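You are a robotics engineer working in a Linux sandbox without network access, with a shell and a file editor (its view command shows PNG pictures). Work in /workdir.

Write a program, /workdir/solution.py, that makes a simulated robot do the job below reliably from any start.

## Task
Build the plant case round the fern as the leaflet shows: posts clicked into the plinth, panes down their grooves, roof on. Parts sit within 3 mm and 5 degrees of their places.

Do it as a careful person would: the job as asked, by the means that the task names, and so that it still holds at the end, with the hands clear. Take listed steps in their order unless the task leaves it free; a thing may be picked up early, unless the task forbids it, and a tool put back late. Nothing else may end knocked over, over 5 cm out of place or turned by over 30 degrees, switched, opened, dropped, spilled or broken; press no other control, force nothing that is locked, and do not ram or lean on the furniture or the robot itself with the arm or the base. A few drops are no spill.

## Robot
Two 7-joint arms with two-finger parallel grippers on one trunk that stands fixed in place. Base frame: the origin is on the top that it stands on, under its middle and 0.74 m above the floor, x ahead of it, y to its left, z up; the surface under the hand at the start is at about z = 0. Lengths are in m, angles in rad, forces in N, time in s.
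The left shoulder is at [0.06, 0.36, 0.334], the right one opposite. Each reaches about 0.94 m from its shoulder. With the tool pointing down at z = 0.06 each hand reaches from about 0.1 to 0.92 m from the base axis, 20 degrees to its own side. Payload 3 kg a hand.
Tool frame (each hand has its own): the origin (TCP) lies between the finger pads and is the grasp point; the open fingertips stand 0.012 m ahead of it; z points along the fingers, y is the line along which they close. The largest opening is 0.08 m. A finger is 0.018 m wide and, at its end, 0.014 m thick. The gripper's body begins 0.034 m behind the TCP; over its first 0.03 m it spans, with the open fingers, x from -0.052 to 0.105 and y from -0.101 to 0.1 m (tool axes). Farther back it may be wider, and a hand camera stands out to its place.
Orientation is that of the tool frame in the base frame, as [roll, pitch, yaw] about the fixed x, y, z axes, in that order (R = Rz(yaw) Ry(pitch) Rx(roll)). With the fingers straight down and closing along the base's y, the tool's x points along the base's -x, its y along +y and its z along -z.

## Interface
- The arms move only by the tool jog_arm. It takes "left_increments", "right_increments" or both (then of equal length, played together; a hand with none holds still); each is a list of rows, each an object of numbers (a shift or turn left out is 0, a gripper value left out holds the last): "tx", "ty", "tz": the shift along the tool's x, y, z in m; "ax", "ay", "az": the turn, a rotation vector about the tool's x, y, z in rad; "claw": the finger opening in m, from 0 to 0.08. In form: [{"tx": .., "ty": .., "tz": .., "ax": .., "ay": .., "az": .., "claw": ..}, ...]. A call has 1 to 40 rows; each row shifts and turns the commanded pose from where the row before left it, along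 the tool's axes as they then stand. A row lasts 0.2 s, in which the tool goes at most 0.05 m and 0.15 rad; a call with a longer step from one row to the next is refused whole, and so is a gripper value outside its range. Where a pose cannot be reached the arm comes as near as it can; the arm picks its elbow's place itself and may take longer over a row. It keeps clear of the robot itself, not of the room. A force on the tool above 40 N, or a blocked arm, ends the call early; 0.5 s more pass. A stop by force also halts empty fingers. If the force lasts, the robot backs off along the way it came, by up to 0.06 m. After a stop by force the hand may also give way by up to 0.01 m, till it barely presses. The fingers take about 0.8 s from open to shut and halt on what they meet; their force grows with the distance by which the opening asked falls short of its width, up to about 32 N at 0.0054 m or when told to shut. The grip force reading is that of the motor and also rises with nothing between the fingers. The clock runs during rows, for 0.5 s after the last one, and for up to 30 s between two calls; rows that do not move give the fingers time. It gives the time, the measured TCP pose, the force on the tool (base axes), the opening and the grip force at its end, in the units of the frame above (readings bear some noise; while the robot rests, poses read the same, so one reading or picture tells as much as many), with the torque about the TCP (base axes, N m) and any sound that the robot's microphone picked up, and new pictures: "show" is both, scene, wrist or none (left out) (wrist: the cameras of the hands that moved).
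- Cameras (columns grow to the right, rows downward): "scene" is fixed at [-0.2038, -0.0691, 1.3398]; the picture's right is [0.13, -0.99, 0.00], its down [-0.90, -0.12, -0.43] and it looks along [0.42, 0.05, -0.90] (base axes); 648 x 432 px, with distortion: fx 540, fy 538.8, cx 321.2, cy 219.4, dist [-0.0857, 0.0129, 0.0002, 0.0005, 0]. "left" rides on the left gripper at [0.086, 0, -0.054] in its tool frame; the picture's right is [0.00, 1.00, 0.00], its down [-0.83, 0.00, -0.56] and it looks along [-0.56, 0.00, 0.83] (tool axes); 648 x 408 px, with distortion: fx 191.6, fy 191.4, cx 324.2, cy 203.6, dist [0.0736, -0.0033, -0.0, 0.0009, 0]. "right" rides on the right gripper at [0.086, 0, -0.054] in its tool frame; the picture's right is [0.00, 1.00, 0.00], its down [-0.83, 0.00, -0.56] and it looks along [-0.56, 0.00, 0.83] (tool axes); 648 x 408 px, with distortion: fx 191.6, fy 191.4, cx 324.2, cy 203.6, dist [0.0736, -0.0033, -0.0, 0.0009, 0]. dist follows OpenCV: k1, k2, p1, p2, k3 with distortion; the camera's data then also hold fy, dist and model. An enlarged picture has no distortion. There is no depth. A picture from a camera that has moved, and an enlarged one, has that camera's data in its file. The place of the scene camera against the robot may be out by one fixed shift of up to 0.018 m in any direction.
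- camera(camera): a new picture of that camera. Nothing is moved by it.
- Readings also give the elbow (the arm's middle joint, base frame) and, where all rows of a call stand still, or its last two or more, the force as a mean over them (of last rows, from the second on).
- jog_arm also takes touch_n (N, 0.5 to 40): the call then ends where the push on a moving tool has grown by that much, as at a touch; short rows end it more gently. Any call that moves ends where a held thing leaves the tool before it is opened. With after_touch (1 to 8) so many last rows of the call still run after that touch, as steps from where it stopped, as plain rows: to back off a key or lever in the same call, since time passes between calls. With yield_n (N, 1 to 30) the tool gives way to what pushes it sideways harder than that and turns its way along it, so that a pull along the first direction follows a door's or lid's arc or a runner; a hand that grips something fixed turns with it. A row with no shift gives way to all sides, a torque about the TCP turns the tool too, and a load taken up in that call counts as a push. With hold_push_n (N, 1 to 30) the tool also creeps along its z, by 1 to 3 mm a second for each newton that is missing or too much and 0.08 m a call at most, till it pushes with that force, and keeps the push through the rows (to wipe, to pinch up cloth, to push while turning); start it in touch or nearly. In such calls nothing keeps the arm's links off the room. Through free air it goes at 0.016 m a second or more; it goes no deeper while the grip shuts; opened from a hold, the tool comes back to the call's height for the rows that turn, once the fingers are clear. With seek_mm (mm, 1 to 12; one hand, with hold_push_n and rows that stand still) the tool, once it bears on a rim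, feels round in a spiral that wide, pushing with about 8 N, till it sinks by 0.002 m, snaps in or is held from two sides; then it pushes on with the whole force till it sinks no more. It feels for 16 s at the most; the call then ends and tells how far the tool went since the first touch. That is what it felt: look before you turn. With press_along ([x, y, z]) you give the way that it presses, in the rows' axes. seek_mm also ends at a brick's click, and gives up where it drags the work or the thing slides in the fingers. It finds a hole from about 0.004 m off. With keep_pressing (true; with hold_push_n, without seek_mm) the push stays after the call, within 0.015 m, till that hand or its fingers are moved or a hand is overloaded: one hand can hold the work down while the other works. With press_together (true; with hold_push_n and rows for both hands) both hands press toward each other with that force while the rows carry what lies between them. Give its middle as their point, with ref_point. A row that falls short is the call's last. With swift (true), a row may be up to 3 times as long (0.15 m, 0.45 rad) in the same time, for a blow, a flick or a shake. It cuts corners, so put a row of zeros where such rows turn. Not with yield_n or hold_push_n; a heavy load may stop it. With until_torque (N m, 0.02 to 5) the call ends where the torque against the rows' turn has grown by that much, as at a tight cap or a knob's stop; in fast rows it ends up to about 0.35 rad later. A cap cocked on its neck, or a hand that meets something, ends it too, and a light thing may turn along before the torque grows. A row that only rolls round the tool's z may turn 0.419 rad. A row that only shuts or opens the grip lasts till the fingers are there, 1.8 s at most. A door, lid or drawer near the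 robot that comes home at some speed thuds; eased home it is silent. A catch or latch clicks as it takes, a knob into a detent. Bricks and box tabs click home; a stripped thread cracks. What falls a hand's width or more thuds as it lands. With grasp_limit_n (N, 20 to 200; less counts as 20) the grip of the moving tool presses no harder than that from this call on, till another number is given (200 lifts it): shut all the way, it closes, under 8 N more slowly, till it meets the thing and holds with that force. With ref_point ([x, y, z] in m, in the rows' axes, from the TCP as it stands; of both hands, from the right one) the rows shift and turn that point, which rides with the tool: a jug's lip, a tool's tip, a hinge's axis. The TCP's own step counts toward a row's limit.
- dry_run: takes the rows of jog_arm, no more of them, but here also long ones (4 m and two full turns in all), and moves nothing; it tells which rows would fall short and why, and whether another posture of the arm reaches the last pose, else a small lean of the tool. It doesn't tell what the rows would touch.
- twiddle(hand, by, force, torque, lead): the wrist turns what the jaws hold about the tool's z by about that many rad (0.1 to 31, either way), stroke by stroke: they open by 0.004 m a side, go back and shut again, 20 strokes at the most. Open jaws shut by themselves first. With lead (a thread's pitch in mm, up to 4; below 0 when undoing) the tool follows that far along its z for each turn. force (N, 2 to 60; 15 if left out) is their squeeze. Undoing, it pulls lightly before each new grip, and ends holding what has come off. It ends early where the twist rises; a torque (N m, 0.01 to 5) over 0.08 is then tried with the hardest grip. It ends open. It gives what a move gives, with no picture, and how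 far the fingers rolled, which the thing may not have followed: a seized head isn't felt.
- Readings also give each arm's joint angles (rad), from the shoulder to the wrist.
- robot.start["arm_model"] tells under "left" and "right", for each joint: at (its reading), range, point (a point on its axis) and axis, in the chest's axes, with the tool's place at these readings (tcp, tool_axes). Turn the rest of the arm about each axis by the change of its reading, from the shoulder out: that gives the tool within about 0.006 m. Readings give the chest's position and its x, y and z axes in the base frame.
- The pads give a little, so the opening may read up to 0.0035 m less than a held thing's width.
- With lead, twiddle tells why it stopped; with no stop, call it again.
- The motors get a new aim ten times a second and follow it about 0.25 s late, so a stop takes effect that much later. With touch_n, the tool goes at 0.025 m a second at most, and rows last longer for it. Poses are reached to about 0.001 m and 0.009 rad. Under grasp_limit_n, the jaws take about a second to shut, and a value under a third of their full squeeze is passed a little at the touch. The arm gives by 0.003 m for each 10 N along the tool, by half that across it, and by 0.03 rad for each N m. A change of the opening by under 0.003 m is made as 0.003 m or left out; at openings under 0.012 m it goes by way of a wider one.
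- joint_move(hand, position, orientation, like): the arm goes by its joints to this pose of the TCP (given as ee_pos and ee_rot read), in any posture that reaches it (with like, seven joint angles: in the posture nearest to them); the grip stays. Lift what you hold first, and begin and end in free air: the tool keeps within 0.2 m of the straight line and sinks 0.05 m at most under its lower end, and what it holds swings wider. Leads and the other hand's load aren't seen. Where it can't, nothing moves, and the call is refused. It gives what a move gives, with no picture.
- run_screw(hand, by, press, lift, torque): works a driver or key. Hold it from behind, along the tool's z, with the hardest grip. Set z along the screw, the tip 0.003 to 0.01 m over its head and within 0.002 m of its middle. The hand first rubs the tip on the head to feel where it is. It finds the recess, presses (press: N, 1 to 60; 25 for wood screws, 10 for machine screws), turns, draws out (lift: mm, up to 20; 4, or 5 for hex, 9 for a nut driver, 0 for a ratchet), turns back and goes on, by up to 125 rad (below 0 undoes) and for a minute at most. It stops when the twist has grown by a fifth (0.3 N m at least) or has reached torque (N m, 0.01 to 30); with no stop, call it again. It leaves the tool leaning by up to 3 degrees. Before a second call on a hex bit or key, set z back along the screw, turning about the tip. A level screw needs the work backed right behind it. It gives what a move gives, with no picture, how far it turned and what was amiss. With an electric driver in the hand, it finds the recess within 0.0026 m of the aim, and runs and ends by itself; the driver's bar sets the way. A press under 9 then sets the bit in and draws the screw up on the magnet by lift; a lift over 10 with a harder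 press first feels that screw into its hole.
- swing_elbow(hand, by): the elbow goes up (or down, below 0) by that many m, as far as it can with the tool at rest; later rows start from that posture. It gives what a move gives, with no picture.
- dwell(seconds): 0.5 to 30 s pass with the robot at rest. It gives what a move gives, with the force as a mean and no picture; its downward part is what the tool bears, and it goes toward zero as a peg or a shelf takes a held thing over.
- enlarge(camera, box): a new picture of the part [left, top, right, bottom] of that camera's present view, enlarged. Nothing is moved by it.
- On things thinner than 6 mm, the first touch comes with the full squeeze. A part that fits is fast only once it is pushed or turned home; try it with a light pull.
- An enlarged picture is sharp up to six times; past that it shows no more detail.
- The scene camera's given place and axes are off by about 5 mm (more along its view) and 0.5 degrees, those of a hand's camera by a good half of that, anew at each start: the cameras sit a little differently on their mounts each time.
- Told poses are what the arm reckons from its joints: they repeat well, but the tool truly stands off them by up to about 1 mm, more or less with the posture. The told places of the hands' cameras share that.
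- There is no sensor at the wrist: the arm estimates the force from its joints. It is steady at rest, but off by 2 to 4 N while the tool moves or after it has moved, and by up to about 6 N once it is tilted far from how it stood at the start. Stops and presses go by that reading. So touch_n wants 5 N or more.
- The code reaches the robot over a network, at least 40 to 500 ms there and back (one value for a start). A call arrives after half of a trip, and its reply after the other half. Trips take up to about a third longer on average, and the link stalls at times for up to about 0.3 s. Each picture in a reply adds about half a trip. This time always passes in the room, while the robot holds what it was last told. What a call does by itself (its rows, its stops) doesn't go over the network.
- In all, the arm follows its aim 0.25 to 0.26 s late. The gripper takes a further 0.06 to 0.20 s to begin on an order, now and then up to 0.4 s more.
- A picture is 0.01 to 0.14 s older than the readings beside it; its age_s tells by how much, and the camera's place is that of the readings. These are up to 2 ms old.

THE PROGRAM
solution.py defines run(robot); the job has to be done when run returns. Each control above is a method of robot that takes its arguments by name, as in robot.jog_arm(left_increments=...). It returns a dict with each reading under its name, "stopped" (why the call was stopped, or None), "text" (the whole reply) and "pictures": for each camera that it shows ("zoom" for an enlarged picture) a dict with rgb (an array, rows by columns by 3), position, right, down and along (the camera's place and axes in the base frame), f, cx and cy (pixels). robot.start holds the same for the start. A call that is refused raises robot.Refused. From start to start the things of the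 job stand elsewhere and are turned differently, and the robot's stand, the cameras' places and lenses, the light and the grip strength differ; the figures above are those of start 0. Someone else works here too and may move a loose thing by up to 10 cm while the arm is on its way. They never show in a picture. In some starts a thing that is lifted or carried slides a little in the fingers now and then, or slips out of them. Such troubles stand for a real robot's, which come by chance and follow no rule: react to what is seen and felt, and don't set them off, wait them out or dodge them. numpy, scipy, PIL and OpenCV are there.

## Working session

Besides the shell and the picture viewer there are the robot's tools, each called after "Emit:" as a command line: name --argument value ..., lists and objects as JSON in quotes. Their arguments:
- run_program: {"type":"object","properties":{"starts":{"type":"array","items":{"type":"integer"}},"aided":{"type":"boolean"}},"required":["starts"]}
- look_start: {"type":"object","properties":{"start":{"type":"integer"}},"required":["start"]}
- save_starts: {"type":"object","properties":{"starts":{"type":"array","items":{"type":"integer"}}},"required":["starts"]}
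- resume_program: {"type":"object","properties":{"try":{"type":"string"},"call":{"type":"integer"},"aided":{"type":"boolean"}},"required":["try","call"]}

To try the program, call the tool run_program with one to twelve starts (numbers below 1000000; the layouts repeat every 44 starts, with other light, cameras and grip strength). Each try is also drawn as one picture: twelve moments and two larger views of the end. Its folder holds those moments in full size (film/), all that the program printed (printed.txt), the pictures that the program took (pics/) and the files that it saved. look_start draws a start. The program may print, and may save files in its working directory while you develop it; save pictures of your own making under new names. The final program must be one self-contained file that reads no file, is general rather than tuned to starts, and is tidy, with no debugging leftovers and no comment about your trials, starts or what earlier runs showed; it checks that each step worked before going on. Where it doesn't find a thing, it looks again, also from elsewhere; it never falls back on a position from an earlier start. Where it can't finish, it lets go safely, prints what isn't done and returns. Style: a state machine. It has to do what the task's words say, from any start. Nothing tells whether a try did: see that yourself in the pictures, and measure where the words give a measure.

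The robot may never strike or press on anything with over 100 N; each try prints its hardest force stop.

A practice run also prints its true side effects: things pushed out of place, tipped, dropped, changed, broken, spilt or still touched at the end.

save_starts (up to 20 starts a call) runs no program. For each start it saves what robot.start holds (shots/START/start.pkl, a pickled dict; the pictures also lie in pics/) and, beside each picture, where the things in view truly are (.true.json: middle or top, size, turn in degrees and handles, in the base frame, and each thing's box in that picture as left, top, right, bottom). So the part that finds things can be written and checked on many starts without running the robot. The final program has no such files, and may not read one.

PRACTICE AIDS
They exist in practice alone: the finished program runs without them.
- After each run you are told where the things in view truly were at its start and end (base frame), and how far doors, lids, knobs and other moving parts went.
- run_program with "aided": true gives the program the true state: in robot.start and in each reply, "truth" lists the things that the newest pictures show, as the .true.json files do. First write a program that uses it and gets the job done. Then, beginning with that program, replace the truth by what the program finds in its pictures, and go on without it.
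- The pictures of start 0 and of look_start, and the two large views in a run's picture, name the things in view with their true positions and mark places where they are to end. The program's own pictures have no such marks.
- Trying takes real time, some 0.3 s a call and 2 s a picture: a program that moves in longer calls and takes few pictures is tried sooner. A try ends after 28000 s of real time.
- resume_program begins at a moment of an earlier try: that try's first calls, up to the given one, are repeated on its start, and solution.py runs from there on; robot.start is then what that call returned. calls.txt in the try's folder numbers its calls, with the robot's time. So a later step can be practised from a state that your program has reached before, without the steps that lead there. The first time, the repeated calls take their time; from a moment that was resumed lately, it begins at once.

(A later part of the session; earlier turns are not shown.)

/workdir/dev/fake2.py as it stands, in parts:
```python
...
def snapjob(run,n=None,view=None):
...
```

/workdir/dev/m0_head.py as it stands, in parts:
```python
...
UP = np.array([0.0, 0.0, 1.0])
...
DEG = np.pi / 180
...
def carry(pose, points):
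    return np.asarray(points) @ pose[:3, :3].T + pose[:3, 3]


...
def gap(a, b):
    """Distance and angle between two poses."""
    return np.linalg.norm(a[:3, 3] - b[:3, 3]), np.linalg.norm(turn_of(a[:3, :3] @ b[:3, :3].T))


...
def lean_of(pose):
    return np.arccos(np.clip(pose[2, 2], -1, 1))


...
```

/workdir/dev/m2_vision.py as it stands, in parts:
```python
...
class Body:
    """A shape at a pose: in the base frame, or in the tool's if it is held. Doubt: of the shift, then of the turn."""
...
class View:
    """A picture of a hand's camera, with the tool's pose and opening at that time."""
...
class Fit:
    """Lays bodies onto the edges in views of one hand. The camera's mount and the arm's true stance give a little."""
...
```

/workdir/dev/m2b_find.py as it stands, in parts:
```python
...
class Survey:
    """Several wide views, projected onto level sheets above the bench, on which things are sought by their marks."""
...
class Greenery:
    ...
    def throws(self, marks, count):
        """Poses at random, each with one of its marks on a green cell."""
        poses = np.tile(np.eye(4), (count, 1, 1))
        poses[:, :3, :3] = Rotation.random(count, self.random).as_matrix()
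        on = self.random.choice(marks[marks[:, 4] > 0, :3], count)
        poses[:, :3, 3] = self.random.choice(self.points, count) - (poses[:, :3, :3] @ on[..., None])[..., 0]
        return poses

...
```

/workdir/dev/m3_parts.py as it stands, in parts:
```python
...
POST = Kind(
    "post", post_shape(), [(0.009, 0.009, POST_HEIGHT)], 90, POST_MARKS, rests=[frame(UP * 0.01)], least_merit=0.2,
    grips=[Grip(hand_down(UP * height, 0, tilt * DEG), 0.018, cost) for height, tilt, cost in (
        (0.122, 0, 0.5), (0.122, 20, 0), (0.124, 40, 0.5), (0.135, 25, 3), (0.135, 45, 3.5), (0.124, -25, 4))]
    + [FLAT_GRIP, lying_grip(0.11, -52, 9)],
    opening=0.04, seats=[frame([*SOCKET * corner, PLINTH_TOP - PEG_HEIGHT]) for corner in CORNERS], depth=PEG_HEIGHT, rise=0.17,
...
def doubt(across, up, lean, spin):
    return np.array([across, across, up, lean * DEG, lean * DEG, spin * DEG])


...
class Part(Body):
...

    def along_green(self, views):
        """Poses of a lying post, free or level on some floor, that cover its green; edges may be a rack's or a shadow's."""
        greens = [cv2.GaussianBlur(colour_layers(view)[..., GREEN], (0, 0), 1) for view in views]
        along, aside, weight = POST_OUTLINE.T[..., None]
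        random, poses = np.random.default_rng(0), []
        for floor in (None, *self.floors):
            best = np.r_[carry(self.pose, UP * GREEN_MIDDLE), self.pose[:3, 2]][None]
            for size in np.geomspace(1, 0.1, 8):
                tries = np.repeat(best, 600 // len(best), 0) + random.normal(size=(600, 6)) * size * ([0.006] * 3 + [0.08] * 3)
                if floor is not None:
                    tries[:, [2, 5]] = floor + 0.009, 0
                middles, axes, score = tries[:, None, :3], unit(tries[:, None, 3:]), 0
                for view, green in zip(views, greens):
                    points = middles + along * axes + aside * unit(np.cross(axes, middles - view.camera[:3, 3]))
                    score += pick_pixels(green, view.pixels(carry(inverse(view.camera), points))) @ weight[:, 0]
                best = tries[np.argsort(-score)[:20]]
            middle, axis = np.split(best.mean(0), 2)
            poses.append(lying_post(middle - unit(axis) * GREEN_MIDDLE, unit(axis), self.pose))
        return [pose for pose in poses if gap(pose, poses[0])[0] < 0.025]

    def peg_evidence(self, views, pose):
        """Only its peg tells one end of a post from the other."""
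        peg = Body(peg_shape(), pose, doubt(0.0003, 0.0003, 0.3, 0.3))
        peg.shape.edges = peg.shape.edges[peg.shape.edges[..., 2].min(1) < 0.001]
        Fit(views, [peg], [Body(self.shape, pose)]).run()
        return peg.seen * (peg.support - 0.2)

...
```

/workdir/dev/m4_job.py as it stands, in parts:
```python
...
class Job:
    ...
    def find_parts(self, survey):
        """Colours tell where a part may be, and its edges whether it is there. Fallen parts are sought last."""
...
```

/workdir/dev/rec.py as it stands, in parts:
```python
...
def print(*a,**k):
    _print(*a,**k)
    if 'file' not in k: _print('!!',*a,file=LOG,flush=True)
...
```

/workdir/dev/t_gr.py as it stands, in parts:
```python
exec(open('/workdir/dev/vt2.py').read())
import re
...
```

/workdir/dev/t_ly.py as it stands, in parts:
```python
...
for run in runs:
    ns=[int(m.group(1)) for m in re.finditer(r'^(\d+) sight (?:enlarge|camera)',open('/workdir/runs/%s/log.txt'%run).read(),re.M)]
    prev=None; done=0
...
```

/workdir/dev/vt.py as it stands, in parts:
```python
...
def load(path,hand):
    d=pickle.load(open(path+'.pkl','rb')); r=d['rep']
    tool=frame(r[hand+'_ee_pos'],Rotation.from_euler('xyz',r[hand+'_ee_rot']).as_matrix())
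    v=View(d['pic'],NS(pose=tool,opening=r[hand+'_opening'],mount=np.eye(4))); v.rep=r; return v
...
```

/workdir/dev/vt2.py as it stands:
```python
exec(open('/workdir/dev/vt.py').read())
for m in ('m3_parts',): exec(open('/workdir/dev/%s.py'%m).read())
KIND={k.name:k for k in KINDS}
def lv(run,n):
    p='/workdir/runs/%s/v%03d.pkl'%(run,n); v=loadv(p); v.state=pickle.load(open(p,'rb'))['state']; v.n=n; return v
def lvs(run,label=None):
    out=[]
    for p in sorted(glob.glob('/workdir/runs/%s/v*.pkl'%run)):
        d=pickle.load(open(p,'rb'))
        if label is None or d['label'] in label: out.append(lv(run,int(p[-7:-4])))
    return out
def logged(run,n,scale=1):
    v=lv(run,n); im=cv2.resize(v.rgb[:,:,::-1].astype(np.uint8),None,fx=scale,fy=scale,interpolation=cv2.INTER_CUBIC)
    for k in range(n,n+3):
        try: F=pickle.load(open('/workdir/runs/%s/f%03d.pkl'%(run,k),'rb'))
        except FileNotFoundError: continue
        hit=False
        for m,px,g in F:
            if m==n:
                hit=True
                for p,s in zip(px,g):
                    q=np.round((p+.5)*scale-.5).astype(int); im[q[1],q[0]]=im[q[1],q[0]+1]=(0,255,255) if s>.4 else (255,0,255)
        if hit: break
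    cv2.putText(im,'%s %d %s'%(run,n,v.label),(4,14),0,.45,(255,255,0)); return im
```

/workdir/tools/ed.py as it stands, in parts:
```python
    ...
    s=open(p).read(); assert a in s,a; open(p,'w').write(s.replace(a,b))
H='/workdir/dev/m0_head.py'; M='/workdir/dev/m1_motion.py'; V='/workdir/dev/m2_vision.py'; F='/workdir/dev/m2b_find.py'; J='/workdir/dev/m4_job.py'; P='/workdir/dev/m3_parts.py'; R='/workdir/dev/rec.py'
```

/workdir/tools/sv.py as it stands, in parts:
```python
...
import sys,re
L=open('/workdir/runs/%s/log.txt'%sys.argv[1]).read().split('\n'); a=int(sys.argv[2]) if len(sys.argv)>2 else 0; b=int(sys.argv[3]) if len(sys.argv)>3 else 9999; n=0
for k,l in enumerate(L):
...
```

```bash
cd /workdir && awk '/^20[0-9] /,/^21[0-9] /' runs/049_start3109/log.txt | cut -c1-220 | head -60; cat dev/rec.py | head -150
```

```text
200 survey joi left t 351.2 [0.4006, 0.2696, 0.537] [-3.046, -0.072, 3.107] F [0.9, -0.8, -0.5] o 0.0401 {'e': '-0.0 0.6 0.9'}  
201 survey joi left t 352.8 [0.3921, 0.36, 0.7931] [3.142, 0.637, -3.138] F [-0.4, -1.4, -1.8] o 0.0401 {'e': '-0.2 -0.1 0.6'}  
202 survey joi right t 355.2 [0.3087, -0.3024, 0.3486] [-3.14, -0.388, 3.14] F [0.9, 2.2, -2.1] o 0.0401 {'e': '-0.5 0.1 0.1'}  
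203 survey camera {'camera': 'right'} 
204 survey joi right t 357.6 [0.4975, -0.3084, 0.3668] [3.136, -0.663, -3.136] F [-1.1, 0.4, 0.5] o 0.0401 {'e': '0.1 -0.2 -0.5'}  
205 survey camera {'camera': 'right'} 
206 survey joi right t 359.6 [0.3685, -0.0049, 0.3329] [-3.138, -0.262, 3.14] F [-1.2, 1.1, -0.6] o 0.0401 {'e': '0.0 0.2 -0.1'}  
207 survey camera {'camera': 'right'} 
208 survey joi right t 361.5 [0.2874, -0.1534, 0.3466] [3.135, -0.785, -3.135] F [-1.4, 1.3, 0.2] o 0.0401 {'e': '-0.4 -0.2 0.2'}  
209 survey camera {'camera': 'right'} 
  # case <case [418.1  93.8   0.4] rot [ -0.06   0.01 178.18] sup 0.39/124> 0.6892
    truth slate plinth [0.418, 0.093, 0.015] yaw 178.0 tilt 0 mine-true [0.1 0.8 0.4] yaw 178.2 tilt 0.1
  # case <case [418.2  93.7   0.1] rot [ -0.05   0.01 178.18] sup 0.39/124> 0.6812
    truth slate plinth [0.418, 0.093, 0.015] yaw 178.0 tilt 0 mine-true [0.2 0.7 0.1] yaw 178.2 tilt 0.0
  # found 0.8107 <roof [395.9 412.7   8.9] rot [ 0.11 -0.1  34.96] sup 0.54/0>
    truth hipped roof [0.395, 0.413, 0.047] yaw 35.0 tilt 0 mine-true [ 0.9 -0.4 -0.1] yaw 35.0 tilt 0.2
  # found 0.4142 <roof [379.9 595.   11.8] rot [ -0.     0.23 117.04] sup 0.04/0>
    truth hipped roof [0.395, 0.413, 0.047] yaw 35.0 tilt 0 mine-true [-15.1 182.1   2.8] yaw 117.0 tilt 0.2
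  # found 0.4101 <post [ 434.  -289.3    9.9] rot [ 0.25  0.02 -0.64] sup 0.42/0>
    truth corner post [0.496, 0.031, 0.082] yaw -2.0 tilt 0 mine-true [ -62.  -320.6    2.9] yaw -0.6 tilt 0.3
  # found 0.7241 <long pane [ 487.3 -223.6    9.3] rot [-0.35 -0.04 89.49] sup 0.58/0>
    truth long pane [0.489, -0.225, 0.075] yaw -90.0 tilt 1 mine-true [-2.1  1.4 -0.2] yaw 89.5 tilt 0.4
  # found 0.6009 <long pane [ 433.7 -223.7    8.7] rot [-0.5  -0.09 89.87] sup 0.58/0>
    truth long pane [0.434, -0.225, 0.075] yaw -90.0 tilt 1 mine-true [-0.9  1.2 -0.8] yaw 89.9 tilt 0.5
  # found 0.5850 <long pane [332.7  97.3   9.3] rot [-0.05 -0.06 88.33] sup 0.24/0>
    truth long pane [0.434, -0.225, 0.075] yaw -90.0 tilt 1 mine-true [-101.4  322.2   -0.2] yaw 88.3 tilt 0.1
  # found 0.4660 <long pane [ 323.4 -211.4    9. ] rot [-0.87 -0.07 91.12] sup 0.32/0>
    truth long pane [0.434, -0.225, 0.075] yaw -90.0 tilt 1 mine-true [-111.6   13.5   -0.5] yaw 91.1 tilt 0.9
  # found 0.4542 <long pane [ 378.3 -243.8    8.6] rot [-0.49  0.11 89.78] sup 0.42/0>
    truth long pane [0.434, -0.225, 0.075] yaw -90.0 tilt 1 mine-true [-56.2 -18.7  -0.9] yaw 89.8 tilt 0.5
  # found 0.4433 <long pane [ 324.4 -243.1    8.5] rot [-1.04  0.03 90.44] sup 0.35/0>
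    truth long pane [0.434, -0.225, 0.075] yaw -90.0 tilt 1 mine-true [-110.8  -18.    -1. ] yaw 90.4 tilt 1.0
  # found 0.6912 <short pane [ 324.3 -223.8    8.8] rot [-1.14  0.06 90.21] sup 0.55/0>
    truth short pane [0.324, -0.225, 0.075] yaw -90.0 tilt 1 mine-true [-1.   1.3 -0.7] yaw 90.2 tilt 1.1
  # found 0.6590 <short pane [ 378.7 -223.7    8.6] rot [-0.64  0.05 89.75] sup 0.58/0>
    truth short pane [0.379, -0.225, 0.075] yaw -90.0 tilt 1 mine-true [-1.   1.4 -0.9] yaw 89.8 tilt 0.6
  # found 0.6119 <short pane [ 486.7 -243.5    8.9] rot [-0.19 -0.14 91.27] sup 0.50/0>
    truth short pane [0.379, -0.225, 0.075] yaw -90.0 tilt 1 mine-true [107.5 -18.7  -0.6] yaw 91.3 tilt 0.2
  # found 0.6028 <short pane [ 488.1 -203.     8.9] rot [-0.6  -0.01 89.47] sup 0.47/0>
    truth short pane [0.379, -0.225, 0.075] yaw -90.0 tilt 1 mine-true [108.4  22.   -0.7] yaw 89.5 tilt 0.6
  # found 0.4628 <short pane [ 432.4 -243.2    8.9] rot [-0.16 -0.21 90.6 ] sup 0.44/0>
    truth short pane [0.379, -0.225, 0.075] yaw -90.0 tilt 1 mine-true [ 53.2 -18.5  -0.6] yaw 90.6 tilt 0.3
  # found 0.8235 <post [304.3 352.8  22.6] rot [ -0.68  84.34 109.9 ] sup 0.27/0>
    truth corner post [0.279, 0.421, 0.035] yaw 22.0 tilt 85 mine-true [-0.9  1.7 -5. ] yaw 109.9 tilt 84.3
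  # found 0.6212 <post [304.1 352.9  22. ] rot [ -0.49  84.06 109.98] sup 0.27/0>
    truth corner post [0.279, 0.421, 0.035] yaw 22.0 tilt 85 mine-true [-1.   1.8 -5.3] yaw 110.0 tilt 84.1
  # found 0.5586 <post [448.4 503.1  -1.2] rot [ -0.05 -79.9  117.22] sup 0.16/0>
    truth corner post [0.279, 0.421, 0.035] yaw 22.0 tilt 85 mine-true [203.1  16.4 -23.1] yaw 117.2 tilt 79.9
  # found 0.5505 <post [458.4 372.9   8.8] rot [-77.68 -89.91 110.26] sup 0.16/0>
    truth corner post [0.279, 0.421, 0.035] yaw 22.0 tilt 85 mine-true [116.2 -88.5 -26.1] yaw 110.3 tilt 90.0
  # found 0.5322 <post [272.7 301.9  18. ] rot [49.49 90.   62.51] sup 0.06/0>
    truth corner post [0.279, 0.421, 0.035] yaw 22.0 tilt 85 mine-true [  66.8 -102.2  -17. ] yaw 62.5 tilt 90.0
  # found 0.5320 <post [479.4 390.4   8.9] rot [-115.92  -89.94  150.54] sup 0.37/0>
    truth corner post [0.279, 0.421, 0.035] yaw 22.0 tilt 85 mine-true [138.7 -73.2 -26.2] yaw 150.5 tilt 90.0
  # found 0.5257 <post [390.  491.8   1.6] rot [ -1.22 -81.88  39.02] sup 0.19/0>
    truth corner post [0.279, 0.421, 0.035] yaw 22.0 tilt 85 mine-true [ 52.3  25.4 -22.8] yaw 39.0 tilt 81.9
  # found 0.5238 <post [331.7  14.1  58.7] rot [-179.81   88.33  -89.18] sup 0.14/0>
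    truth corner post [0.336, 0.036, 0.082] yaw 178.0 tilt 0 mine-true [ -5.1  53.1 -25.4] yaw -89.2 tilt 91.7
  # found 0.5221 <post [443.7 366.3   9. ] rot [121.16 -89.95 -86.86] sup 0.14/0>
    truth corner post [0.279, 0.421, 0.035] yaw 22.0 tilt 85 mine-true [102.7 -96.9 -26. ] yaw -86.9 tilt 90.0

# ---- development only: records pictures and calls
import pickle, time, sys, warnings; warnings.simplefilter('ignore')
np.set_printoptions(precision=4,suppress=True,linewidth=200)
LOG=open('log.txt','w'); REC=[None]
def _pp(p): return '%s rot %s'%(np.round(p[:3,3]*1000,1),np.round(Rotation.from_matrix(p[:3,:3]).as_euler('xyz',degrees=True),2))
def _s(x):
    if isinstance(x,Body): return '<%s %s%s sup %.2f/%.0f>'%(x.kind.name if hasattr(x,'kind') else 'case','held ' if x.held else '',_pp(x.pose),x.support,x.seen)
    if isinstance(x,np.ndarray) and x.shape==(4,4): return _pp(x)
    if isinstance(x,(float,np.floating)): return '%.4f'%x
    return str(x)
NAMES={'fern':'potted button fern','post':'corner post','roof':'hipped roof','long pane':'long pane','short pane':'short pane','case':'slate plinth'}
def TRACE(*a):
    print('  #',*[_s(x) for x in a],file=LOG,flush=True)
    r=REC[0]
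    for x in a:
        if isinstance(x,Body) and r.last.get('truth'):
            k=getattr(x,'kind',None); P=r.job.arm.pose@x.pose if x.held else x.pose; c=carry(P,[0,0,k.size[2]/2 if k else .015])
            T=[t for t in r.last['truth'] if t['name']==NAMES[k.name if k else 'case']]
            if T:
                t=min(T,key=lambda t:np.linalg.norm(t['centre']-c))
                print('    truth',t['name'],t['centre'],'yaw',t['yaw'],'tilt',t['tilt'],'mine-true',np.round((c-t['centre'])*1000,1),'yaw %.1f tilt %.1f'%(yaw_of(P)/DEG,lean_of(P)/DEG),file=LOG,flush=True)
def FIT(f):
    r=REC[0]
    pickle.dump([(t.view.n,t.pixels,(lambda w,s:s*np.exp(-(w/t.sigma)**2/4))(*t.match(np.zeros(len(f.state)),3))) for t in f.last],open('f%03d.pkl'%r.n,'wb'))
    return f
_vi=View.__init__
def _vi2(s,*a): _vi(s,*a); s.n=REC[0].n
View.__init__=_vi2
class Recorder:
    def __init__(s,robot):
        s.robot=robot; s.start=robot.start; s.Refused=robot.Refused; s.last=dict(robot.start); s.n=0; s.job=None; REC[0]=s; s.seen={}
    def __getattr__(s,name):
        def call(**kw):
            f=sys._getframe(1); names=[]
            while f: names.append(f.f_code.co_name); f=f.f_back
            label=names[names.index('run')-1]
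            s.n+=1
            try: r=getattr(s.robot,name)(**kw)
            except s.Refused as e: print(s.n,label,name,'REFUSED',e,{k:np.round(v,2) for k,v in kw.items() if k in('position','like')},'from',np.round(s.last[kw['hand']+'_joint angles'],2) if 'hand' in kw else '',file=LOG,flush=True); s.n-=1; raise
            s.last={**s.last,**r}
            for cam,pic in (r.get('pictures') or {}).items():
                p=dict(pic); p['rgb']=cv2.imencode('.png',pic['rgb'][:,:,::-1])[1]; hand=kw.get('camera',cam); j=s.job
                state=dict(plinth=j.plinth and j.plinth.pose,part=j.part and (j.part.kind.name,j.part.pose,j.part.held),built=[(b.kind.name,b.seat) for b in j.built],loose=[(b.kind.name,b.pose) for b in j.loose])
                pickle.dump(dict(pic=p,hand=hand,label=label,state=state,mount=next((a.mount for a in j.arms if a.hand==hand),np.eye(4)),rep={k:v for k,v in s.last.items() if k not in('pictures','arm_model','text')}),open('v%03d.pkl'%s.n,'wb'))
            h=kw.get('hand') or ('left' if 'left_increments' in kw else 'right' if 'right_increments' in kw else None)
            how={k:v for k,v in kw.items() if k in('touch_n','box','camera')}
            if h:
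                A=[a for a in s.job.arms if a.hand==h][0]; E=(np.array(r[h+'_ee_pos'])-(kw['position'] if 'position' in kw else A.aim[:3,3]))*1000
                how['e']=' '.join('%.1f'%e for e in E)
            if h: print(s.n,label,name[:3],h,'t',r['t'],r[h+'_ee_pos'],r[h+'_ee_rot'],'F',r[h+'_contact_force'],'o',r[h+'_opening'],how or '',(r['stopped'] or '').split(';')[0][:130],'HEARD '+r['heard'] if r.get('heard') else '',file=LOG,flush=True)
            else: print(s.n,label,name,how,'HEARD '+r['heard'] if r.get('heard') else '',file=LOG,flush=True)
            return r
        return call
_print=print
def print(*a,**k):
    _print(*a,**k)
    if 'file' not in k: _print('!!',*a,file=LOG,flush=True)
def _hash(r): return int(abs(sum(r.start['left_ee_pos']))*1e4)+int(r.start['pictures']['scene']['rgb'].sum())%1000
_tk=Job.take
def take(j):
    if OFFSET and j.part.kind in PANES and j.part in j.loose and j.seating and not j.part.askew:
        g=np.random.default_rng(_hash(j.robot)+j.robot.n); x,sw=OFFSET[g.integers(len(OFFSET))]; print('test offset',x,sw); G=j.grip.pose
        j.part.pose=j.part.pose@frame(EX*x+EZ*abs(sw)*.0003)@G@frame(rotation=turn(EY*sw*DEG))@inverse(G)
        j.arm.move(j.part.kind.standoff(j.part.pose@j.grip.pose))
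    return _tk(j)
Job.take=take; OFFSET=None
RESUME=None; FIRST='approach'; DROP=None; UNTIL=None
_sw=Arm.swing
def swing(a,q):
    j=a.job; D=j.__dict__.get('drop')
    if D and j.holds() and j.part.kind.name==D['kind'] and sum(b.kind is j.part.kind for b in j.built)==D['nth'] and not D.get('done'):
        D['done']=True
        p0=a.pose; _sw(a,a.posture+(q-a.posture)*D['frac']); v=a.pose[:3,:3].T@unit(a.pose[:3,3]-p0[:3,3])*0.012
        c=min(.08,j.grip.width+.016); a.jog([dict(tx=v[0],ty=v[1],tz=v[2],claw=c) for c in (c,c,c,c)]); a.aim=a.pose; a.grip(0.0)
        raise Trouble('dropped by the test')
    _sw(a,q)
Arm.swing=swing
def snapshot(j):
    ix=lambda L,x:[k for k,y in enumerate(L) if y is x][0]
    pickle.dump(dict(names=[k.name for k in KINDS],start=j.robot.start,plinth=j.plinth.pose,room=j.room,leaflet=j.leaflet,row=j.row,racks=j.racks,boards=j.boards,loose=[(ix(KINDS,p.kind),p.pose) for p in j.loose],built=[(ix(KINDS,p.kind),ix(p.kind.seats,p.seat),p.pose) for p in j.built],
        arms=[(a.mount,a.aim) for a in j.arms],n=j.robot.n,arm=j.arm and ix(j.arms,j.arm),last={k:v for k,v in j.robot.last.items() if k!='pictures'}) | dict(start=None),open('s%03d.pkl'%j.robot.n,'wb'))
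_ap=Job.approach
def approach(j):
    snapshot(j)
    if UNTIL and len(j.built)>=(UNTIL if UNTIL>0 else j.until) and not any(p.lies for p in j.loose) and not any(map(j.missing,KINDS)): print('enough'); return None
    ly=[p for p in j.loose if p.kind is POST and p.lies]
    if FORCE and ly and not j.__dict__.get('forced') and _hash(j.robot)%3:
        j.forced=True; j.part=ly[0]; print('forced drag'); return j.drag
    return _ap(j)
FORCE=None; REJECT=None
_dr=Job.drags
def drags(j,part,blocks):
    ways=list(_dr(j,part,blocks))
    if j.__dict__.get('forced') is True:
        j.forced=1; g=np.random.default_rng(_hash(j.robot)); L,T=g.choice([.03,.055,.09]),g.choice([0,10,40])
        ways=[w for w in ways if gap(w[1],w[2])[0]>L and gap(w[1],w[2])[1]/DEG>=T] or ways
    return ways
Job.drags=drags
_sit=Job.sits_well
def sits_well(j,part,aslant):
    ok=_sit(j,part,aslant)
    if REJECT and part.kind in PANES and j.__dict__.setdefault('rejected',0)<2:
        j.rejected+=1; part.support=.1; print('test rejects',ok); return False
    return ok
Job.sits_well=sits_well
Job.approach=approach
_rc=Job.recover
def recover(j):
    import traceback
    return _rc(j)
def _wrap(name):
    f=getattr(Job,name)
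    def g(j,*a):
        try: return f(j,*a)
        except (ValueError,IndexError):
            import traceback; traceback.print_exc(file=LOG); raise
    g.__name__=name; g.__code__=g.__code__.replace(co_name=name); setattr(Job,name,g)
for _n in 'survey present inspect take_over sight drag carry_over'.split(): _wrap(_n)
def run(robot):
    r=Recorder(robot)
    if RESUME:
        S=pickle.load(open('/workdir/runs/%s/s%03d.pkl'%RESUME,'rb')); r.start=pickle.load(open('/workdir/runs/%s/start.pkl'%RESUME[0],'rb')); r.last={**S['last'],**r.last}; r.n=S['n']
    pickle.dump(r.start,open('start.pkl','wb'))
    j=Job(r); r.job=j
    global DROP,OFFSET
    if DROP=='mix':
        u=np.random.default_rng(_hash(r)+5).random(); DROP='long pane' if u<.33 else 'short pane' if u<.66 else None
        if not DROP:
            OFFSET=[(.03,0),(-.03,0),(0,22),(0,-22),(0,0),(0,0),(.015,0)]; print('offsets')
            for k in PANES: k.grips[0].width=.005
    if DROP:
        g=np.random.default_rng(int(abs(sum(r.start['left_ee_pos']))*1e4)+int(r.start['pictures']['scene']['rgb'].sum())%1000); K=[k for k in KINDS if k.name==DROP][0]
        j.drop=dict(kind=DROP,nth=int(g.integers(min(2,len(K.seats)))),frac=g.uniform(.05,.5)); j.until=sum(len(k.seats) for k in KINDS[:KINDS.index(K)])+j.drop['nth']+1; print(j.drop)
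    if RESUME:
        j.reply={**j.reply,**r.last}; j.plinth=Body(plinth_shape(),S['plinth']); j.leaflet=S.get('leaflet') or leaflet_blocks(S['room'][0][0]-.095,S['room'][0][1],S['room'][0][4]); j.row=S['row'] if 'row' in S else np.array([S['corner'][0][0]-.81,S['corner'][1][1]+.8]); j.racks=S.get('racks') or [block(p,*RACKS[KINDS[k]]) for k,p in pickle.load(open('/workdir/runs/%s/s031.pkl'%RESUME[0],'rb'))['loose'] if KINDS[k] in RACKS]; j.loose=[Part(KINDS[k],p) for k,p in S['loose']]; j.calibrated=list(j.arms)
        j.boards=S.get('boards') or [board_under([Part(KINDS[k],p) for k,p in pickle.load(open('/workdir/runs/%s/s031.pkl'%RESUME[0],'rb'))['loose'] if KINDS[k] in kinds],beyond) for kinds,beyond in BOARD_BEYOND.items()]
        for k,s,p in S['built']: b=Part(KINDS[k],p); b.seat=KINDS[k].seats[s]; j.built.append(b)
        for a,(m,aim) in zip(j.arms,S['arms']): a.mount,a.aim=m,aim
        j.arm=None if S['arm'] is None else j.arms[S['arm']]; j.begin=getattr(j,FIRST)
    j.run(); import resource; print('t',r.last['t'],'calls',r.n,'cpu %.0f'%time.process_time(),'MB',resource.getrusage(0).ru_maxrss//1024)
```

```bash
cd /workdir && cat dev/vt.py | head -40; cat > dev/t_fp.py <<'E'
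exec(open('/workdir/dev/fake2.py').read())
import glob,re
run,a,b,snap=sys.argv[1],int(sys.argv[2]),int(sys.argv[3]),int(sys.argv[4])
j=snapjob(run,snap); j.arm=j.arms[0]
def FIT(f): return f
def view(n):
    d=pickle.load(open('/workdir/runs/%s/v%03d.pkl'%(run,n),'rb')); p=dict(d['pic']); p['rgb']=cv2.imdecode(p['rgb'],1)[:,:,::-1]
    j.reply={**j.reply,**d['rep']}; arm=[x for x in j.arms if x.hand==d['hand']][0]
    return View(p,arm),d['rep'].get('truth')
vs=[view(n) for n in range(a,b+1) if glob.glob('/workdir/runs/%s/v%03d.pkl'%(run,n))]
def TRACE(*x):
    if x[0]=='found' and x[2].kind is POST: print('found %.2f sup %.2f merit %.2f'%(x[1],x[2].support,x[1]*x[2].support),x[2].middle*1000,'lean %.0f'%(lean_of(x[2].pose)/DEG))
S=Survey([v for v,_ in vs]); j.find_parts(S)
for p in j.loose: print(p.kind.name,p.middle*1000,'lean %.0f'%(lean_of(p.pose)/DEG),p.support)
print({tuple(t['centre']):(t['yaw'],t['tilt']) for _,T in vs for t in T or [] if t['name']=='corner post'})
E
python3 dev/t_fp.py 049_start3109 191 209 190
```

```text
import pickle,time,sys,json
from types import SimpleNamespace as NS
for m in ('m0_head','m1_motion','m2_vision','m2b_find'): exec(open('/workdir/dev/%s.py'%m).read())
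np.set_printoptions(precision=2,suppress=True,linewidth=170)
def load(path,hand):
    d=pickle.load(open(path+'.pkl','rb')); r=d['rep']
    tool=frame(r[hand+'_ee_pos'],Rotation.from_euler('xyz',r[hand+'_ee_rot']).as_matrix())
    v=View(d['pic'],NS(pose=tool,opening=r[hand+'_opening'],mount=np.eye(4))); v.rep=r; return v
def overlay(fit,view,scale=1):
    im=cv2.resize(view.rgb[:,:,::-1].astype(np.uint8),None,fx=scale,fy=scale,interpolation=cv2.INTER_CUBIC)
    for t in fit.last:
        if t.view is view:
            way,sure=t.match(np.zeros(len(fit.state)),3); g=sure*np.exp(-(way/t.sigma)**2/4)
            for p,s in zip(t.pixels,g):
                q=np.round((p+.5)*scale-.5).astype(int); im[q[1],q[0]]=im[q[1],q[0]+1]=(0,255,255) if s>.4 else (255,0,255)
    return im
def show(ims,cols=2,out='/workdir/view/m1.png'):
    h=max(i.shape[0] for i in ims); w=max(i.shape[1] for i in ims); rows=(len(ims)+cols-1)//cols
    M=np.zeros((rows*h,cols*w,3),np.uint8)
    for k,i in enumerate(ims): M[k//cols*h:k//cols*h+i.shape[0],k%cols*w:k%cols*w+i.shape[1]]=i
    cv2.imwrite(out,M)
def pp(p): return '%s rot %s'%(p[:3,3]*1000,Rotation.from_matrix(p[:3,:3]).as_euler('xyz',degrees=True))
STAND=lambda s,a: np.array([s,s,0,0,0,a])
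import glob
def loadv(path):
    d=pickle.load(open(path,'rb')); r=d['rep']; hand=d['hand']; p=d['pic']; p['rgb']=cv2.imdecode(p['rgb'],1)[:,:,::-1]
    tool=frame(r[hand+'_ee_pos'],Rotation.from_euler('xyz',r[hand+'_ee_rot']).as_matrix())
    v=View(p,NS(pose=tool,opening=r[hand+'_opening'],mount=d.get('mount',np.eye(4)))); v.rep=r; v.hand=hand; v.label=d['label']; v.path=path; return v
def loadrun(run): return [loadv(p) for p in sorted(glob.glob('/workdir/runs/%s/v*.pkl'%run))]
def things(views):
    th={}
    for v in views:
        for t in v.rep.get('truth',[]): th.setdefault(t['name'],{})[tuple(np.round(t['centre'],2))]=t
    return {k:list(x.values()) for k,x in th.items()}
def tpose(t,z=None): return upright([*t['centre'][:2],t['foot_top_z'][0] if z is None else z],t['yaw']*DEG)
def tune(params,objective,step=0.0004,sweeps=2,names=None):
    for s in range(sweeps):
        for k in (names or params):
            c=params[k]; r=[]
            for d in (-step,0,step):
found 0.41 sup 0.42 merit 0.17 [ 433.981 -289.597   84.945] lean 0
found 0.82 sup 0.27 merit 0.22 [278.057 422.66   29.958] lean 84
found 0.62 sup 0.27 merit 0.17 [277.984 422.784  29.718] lean 84
found 0.56 sup 0.16 merit 0.09 [482.089 437.412  11.898] lean 80
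found 0.55 sup 0.16 merit 0.09 [395.192 332.508   8.856] lean 90
found 0.53 sup 0.06 merit 0.03 [345.817 318.77   17.963] lean 90
found 0.53 sup 0.37 merit 0.20 [417.712 347.767   8.82 ] lean 90
found 0.53 sup 0.19 merit 0.10 [331.347 446.358  12.189] lean 82
found 0.52 sup 0.14 merit 0.07 [330.855  89.052  56.568] lean 92
found 0.52 sup 0.14 merit 0.08 [381.708 324.076   9.012] lean 90
found 0.51 sup 0.36 merit 0.18 [418.714 348.483   8.783] lean 90
roof [395.93  412.578  46.925] lean 0 0.5375245942828758
long pane [ 486.895 -223.605   74.835] lean 0 0.5821345088808524
short pane [ 377.994 -223.64    74.098] lean 1 0.5791219149308957
short pane [ 323.021 -223.706   74.317] lean 1 0.550049471366293
long pane [ 433.116 -223.839   74.152] lean 1 0.5837734953029736
{(0.496, 0.031, 0.082): (-2.0, 0), (0.279, 0.421, 0.035): (22.0, 85), (0.336, 0.036, 0.082): (178.0, 0), (0.34, 0.156, 0.082): (-92.0, 0)}
```

```bash
cd /workdir && cat > dev/t_ly2.py <<'E'
exec(open('/workdir/dev/vt2.py').read())
def FIT(f): return f
import re
src=open('/workdir/dev/m3_parts.py').read()
i=src.index('    def along_green'); k=src.index('    def peg_evidence')
body=src[i:k].replace("            middle, axis = np.split","            SC.append((floor,np.sort(score)[-20:].mean()))\n            middle, axis = np.split").replace("return [pose for pose in poses if gap(pose, poses[0])[0] < 0.025]","return poses")
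exec('class Q(Part):\n'+body)
runs=sorted(p.split('/')[-1] for p in glob.glob('/workdir/runs/049_*'))+'028_start15 028_start17 028_start19 029_start21 032_start30'.split()
for run in runs:
    ns=[int(m.group(1)) for m in re.finditer(r'^(\d+) sight (?:enlarge|camera)',open('/workdir/runs/%s/log.txt'%run).read(),re.M)]
    prev=None; done=0
    for n in ns:
        v=lv(run,n); st=v.state['part']
        if st and st[0]=='post' and lean_of(st[1])>.6:
            if prev and n-prev.n==2 and done<3:
                done+=1; v.arm.mount=prev.arm.mount
                T=[t for t in v.rep.get('truth',[]) if t['name']=='corner post' and t['tilt']>30]
                if T:
                    c=np.array(T[0]['centre']); SC=[]; p=Q(POST,st[1]); poses=p.along_green([prev,v]); out=[]
                    for (fl,s),g in zip(SC,poses):
                        b=Body(POST.shape,g)
                        for sc in (1,.4): b.doubt=sc*doubt(0.002, 0.0012, 1, 1.5); Fit([prev,v],[b],()).run()
                        out.append('%s %.1f z%+.0f sup %.2f'%(fl,s,(carry(b.pose,UP*.075)-c)[2]*1000,b.support))
                    print(run,n,'z %.3f tilt %d'%(c[2],T[0]['tilt']),*out,sep=' | ')
            prev=v
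E
time python3 dev/t_ly2.py
```

```text
049_start3095 | 127 | z 0.016 tilt 95 | None 63.7 z+1 sup 0.45 | 0 58.1 z-5 sup 0.45 | 0.009 62.3 z+2 sup 0.41
049_start3095 | 134 | z 0.016 tilt 95 | None 54.0 z+1 sup 0.46 | 0 48.3 z-6 sup 0.43 | 0.009 50.5 z+1 sup 0.43
049_start3095 | 154 | z 0.009 tilt 90 | None 64.7 z+4 sup 0.47 | 0 62.5 z+1 sup 0.50 | 0.009 63.1 z+7 sup 0.46
049_start3100 | 100 | z 0.020 tilt 81 | None 61.2 z-0 sup 0.33 | 0 55.0 z-9 sup 0.30 | 0.009 60.7 z-2 sup 0.26
049_start3100 | 102 | z 0.020 tilt 81 | None 66.7 z+2 sup 0.33 | 0 61.5 z-11 sup 0.29 | 0.009 66.4 z-1 sup 0.29
049_start3100 | 117 | z 0.018 tilt 90 | None 65.4 z-2 sup 0.46 | 0 64.4 z-7 sup 0.47 | 0.009 62.9 z+0 sup 0.52
049_start3101 | 381 | z 0.018 tilt 90 | None 64.1 z-0 sup 0.52 | 0 57.1 z-5 sup 0.51 | 0.009 57.7 z-0 sup 0.57
049_start3101 | 401 | z 0.009 tilt 90 | None 58.4 z-1 sup 0.58 | 0 57.8 z-0 sup 0.66 | 0.009 53.2 z+6 sup 0.53
049_start3101 | 434 | z 0.009 tilt 90 | None 66.5 z-0 sup 0.47 | 0 63.3 z-0 sup 0.52 | 0.009 63.1 z+3 sup 0.47
049_start3102 | 127 | z 0.018 tilt 90 | None 59.9 z+2 sup 0.52 | 0 52.2 z-7 sup 0.33 | 0.009 59.7 z+1 sup 0.53
049_start3102 | 142 | z 0.009 tilt 90 | None 63.7 z+3 sup 0.63 | 0 62.4 z+0 sup 0.65 | 0.009 62.7 z+6 sup 0.61
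049_start3103 | 125 | z 0.026 tilt 96 | None 62.6 z+1 sup 0.51 | 0 51.0 z-14 sup 0.38 | 0.009 58.3 z-9 sup 0.42
049_start3103 | 144 | z 0.018 tilt 90 | None 53.9 z+2 sup 0.62 | 0 45.3 z-5 sup 0.67 | 0.009 49.3 z+0 sup 0.65
049_start3104 | 123 | z 0.018 tilt 90 | None 63.2 z+1 sup 0.48 | 0 53.0 z-6 sup 0.43 | 0.009 63.2 z+0 sup 0.48
049_start3104 | 177 | z 0.018 tilt 90 | None 59.6 z+2 sup 0.45 | 0 53.0 z-9 sup 0.39 | 0.009 56.9 z-0 sup 0.49
049_start3104 | 193 | z 0.009 tilt 90 | None 64.3 z+1 sup 0.60 | 0 63.8 z+0 sup 0.61 | 0.009 60.5 z+7 sup 0.50
049_start3106 | 144 | z 0.028 tilt 105 | None 59.2 z+1 sup 0.30 | 0 45.4 z-15 sup 0.19 | 0.009 45.6 z-7 sup 0.23
049_start3106 | 265 | z 0.028 tilt 105 | None 53.0 z+1 sup 0.35 | 0 50.0 z-17 sup 0.21 | 0.009 55.5 z-9 sup 0.27
049_start3106 | 272 | z 0.028 tilt 105 | None 65.6 z+1 sup 0.39 | 0 54.7 z-17 sup 0.22 | 0.009 55.0 z-9 sup 0.23
049_start3107 | 142 | z 0.018 tilt 90 | None 62.6 z-0 sup 0.52 | 0 53.2 z-6 sup 0.43 | 0.009 60.5 z+0 sup 0.52
049_start3107 | 159 | z 0.018 tilt 90 | None 58.2 z+5 sup 0.55 | 0 48.3 z-6 sup 0.63 | 0.009 52.2 z+1 sup 0.59
049_start3108 | 122 | z 0.036 tilt 90 | None 59.7 z+2 sup 0.45 | 0 40.5 z-24 sup 0.24 | 0.009 43.7 z-13 sup 0.30
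049_start3108 | 124 | z 0.036 tilt 90 | None 61.3 z+1 sup 0.51 | 0 55.2 z-28 sup 0.35 | 0.009 55.8 z-18 sup 0.34
049_start3108 | 144 | z 0.009 tilt 90 | None 63.2 z+1 sup 0.63 | 0 61.7 z+1 sup 0.65 | 0.009 61.9 z+6 sup 0.58
049_start3109 | 342 | z 0.024 tilt 87 | None 53.5 z-7 sup 0.35 | 0 48.1 z-17 sup 0.33 | 0.009 52.1 z-6 sup 0.35
049_start3109 | 362 | z 0.009 tilt 90 | None 62.5 z+1 sup 0.59 | 0 59.8 z-0 sup 0.62 | 0.009 60.3 z+5 sup 0.51
049_start3110 | 160 | z 0.018 tilt 90 | None 69.0 z-1 sup 0.53 | 0 60.5 z-7 sup 0.47 | 0.009 68.8 z+0 sup 0.54
049_start3110 | 180 | z 0.018 tilt 90 | None 57.7 z+1 sup 0.67 | 0 51.1 z-7 sup 0.68 | 0.009 52.8 z+1 sup 0.68
029_start21 | 93 | z 0.018 tilt 90 | None 61.1 z-3 sup 0.34 | 0 56.4 z-7 sup 0.40 | 0.009 57.7 z-1 sup 0.34
029_start21 | 113 | z 0.009 tilt 90 | None 61.3 z+0 sup 0.62 | 0 60.7 z+0 sup 0.66 | 0.009 58.2 z+7 sup 0.56
032_start30 | 144 | z 0.018 tilt 90 | None 62.5 z+2 sup 0.51 | 0 56.7 z-3 sup 0.46 | 0.009 62.0 z+1 sup 0.51
032_start30 | 163 | z 0.018 tilt 90 | None 67.8 z-2 sup 0.49 | 0 65.4 z-6 sup 0.54 | 0.009 66.2 z-1 sup 0.52
real	0m41.133s
user	0m50.543s
sys	0m1.137s
```

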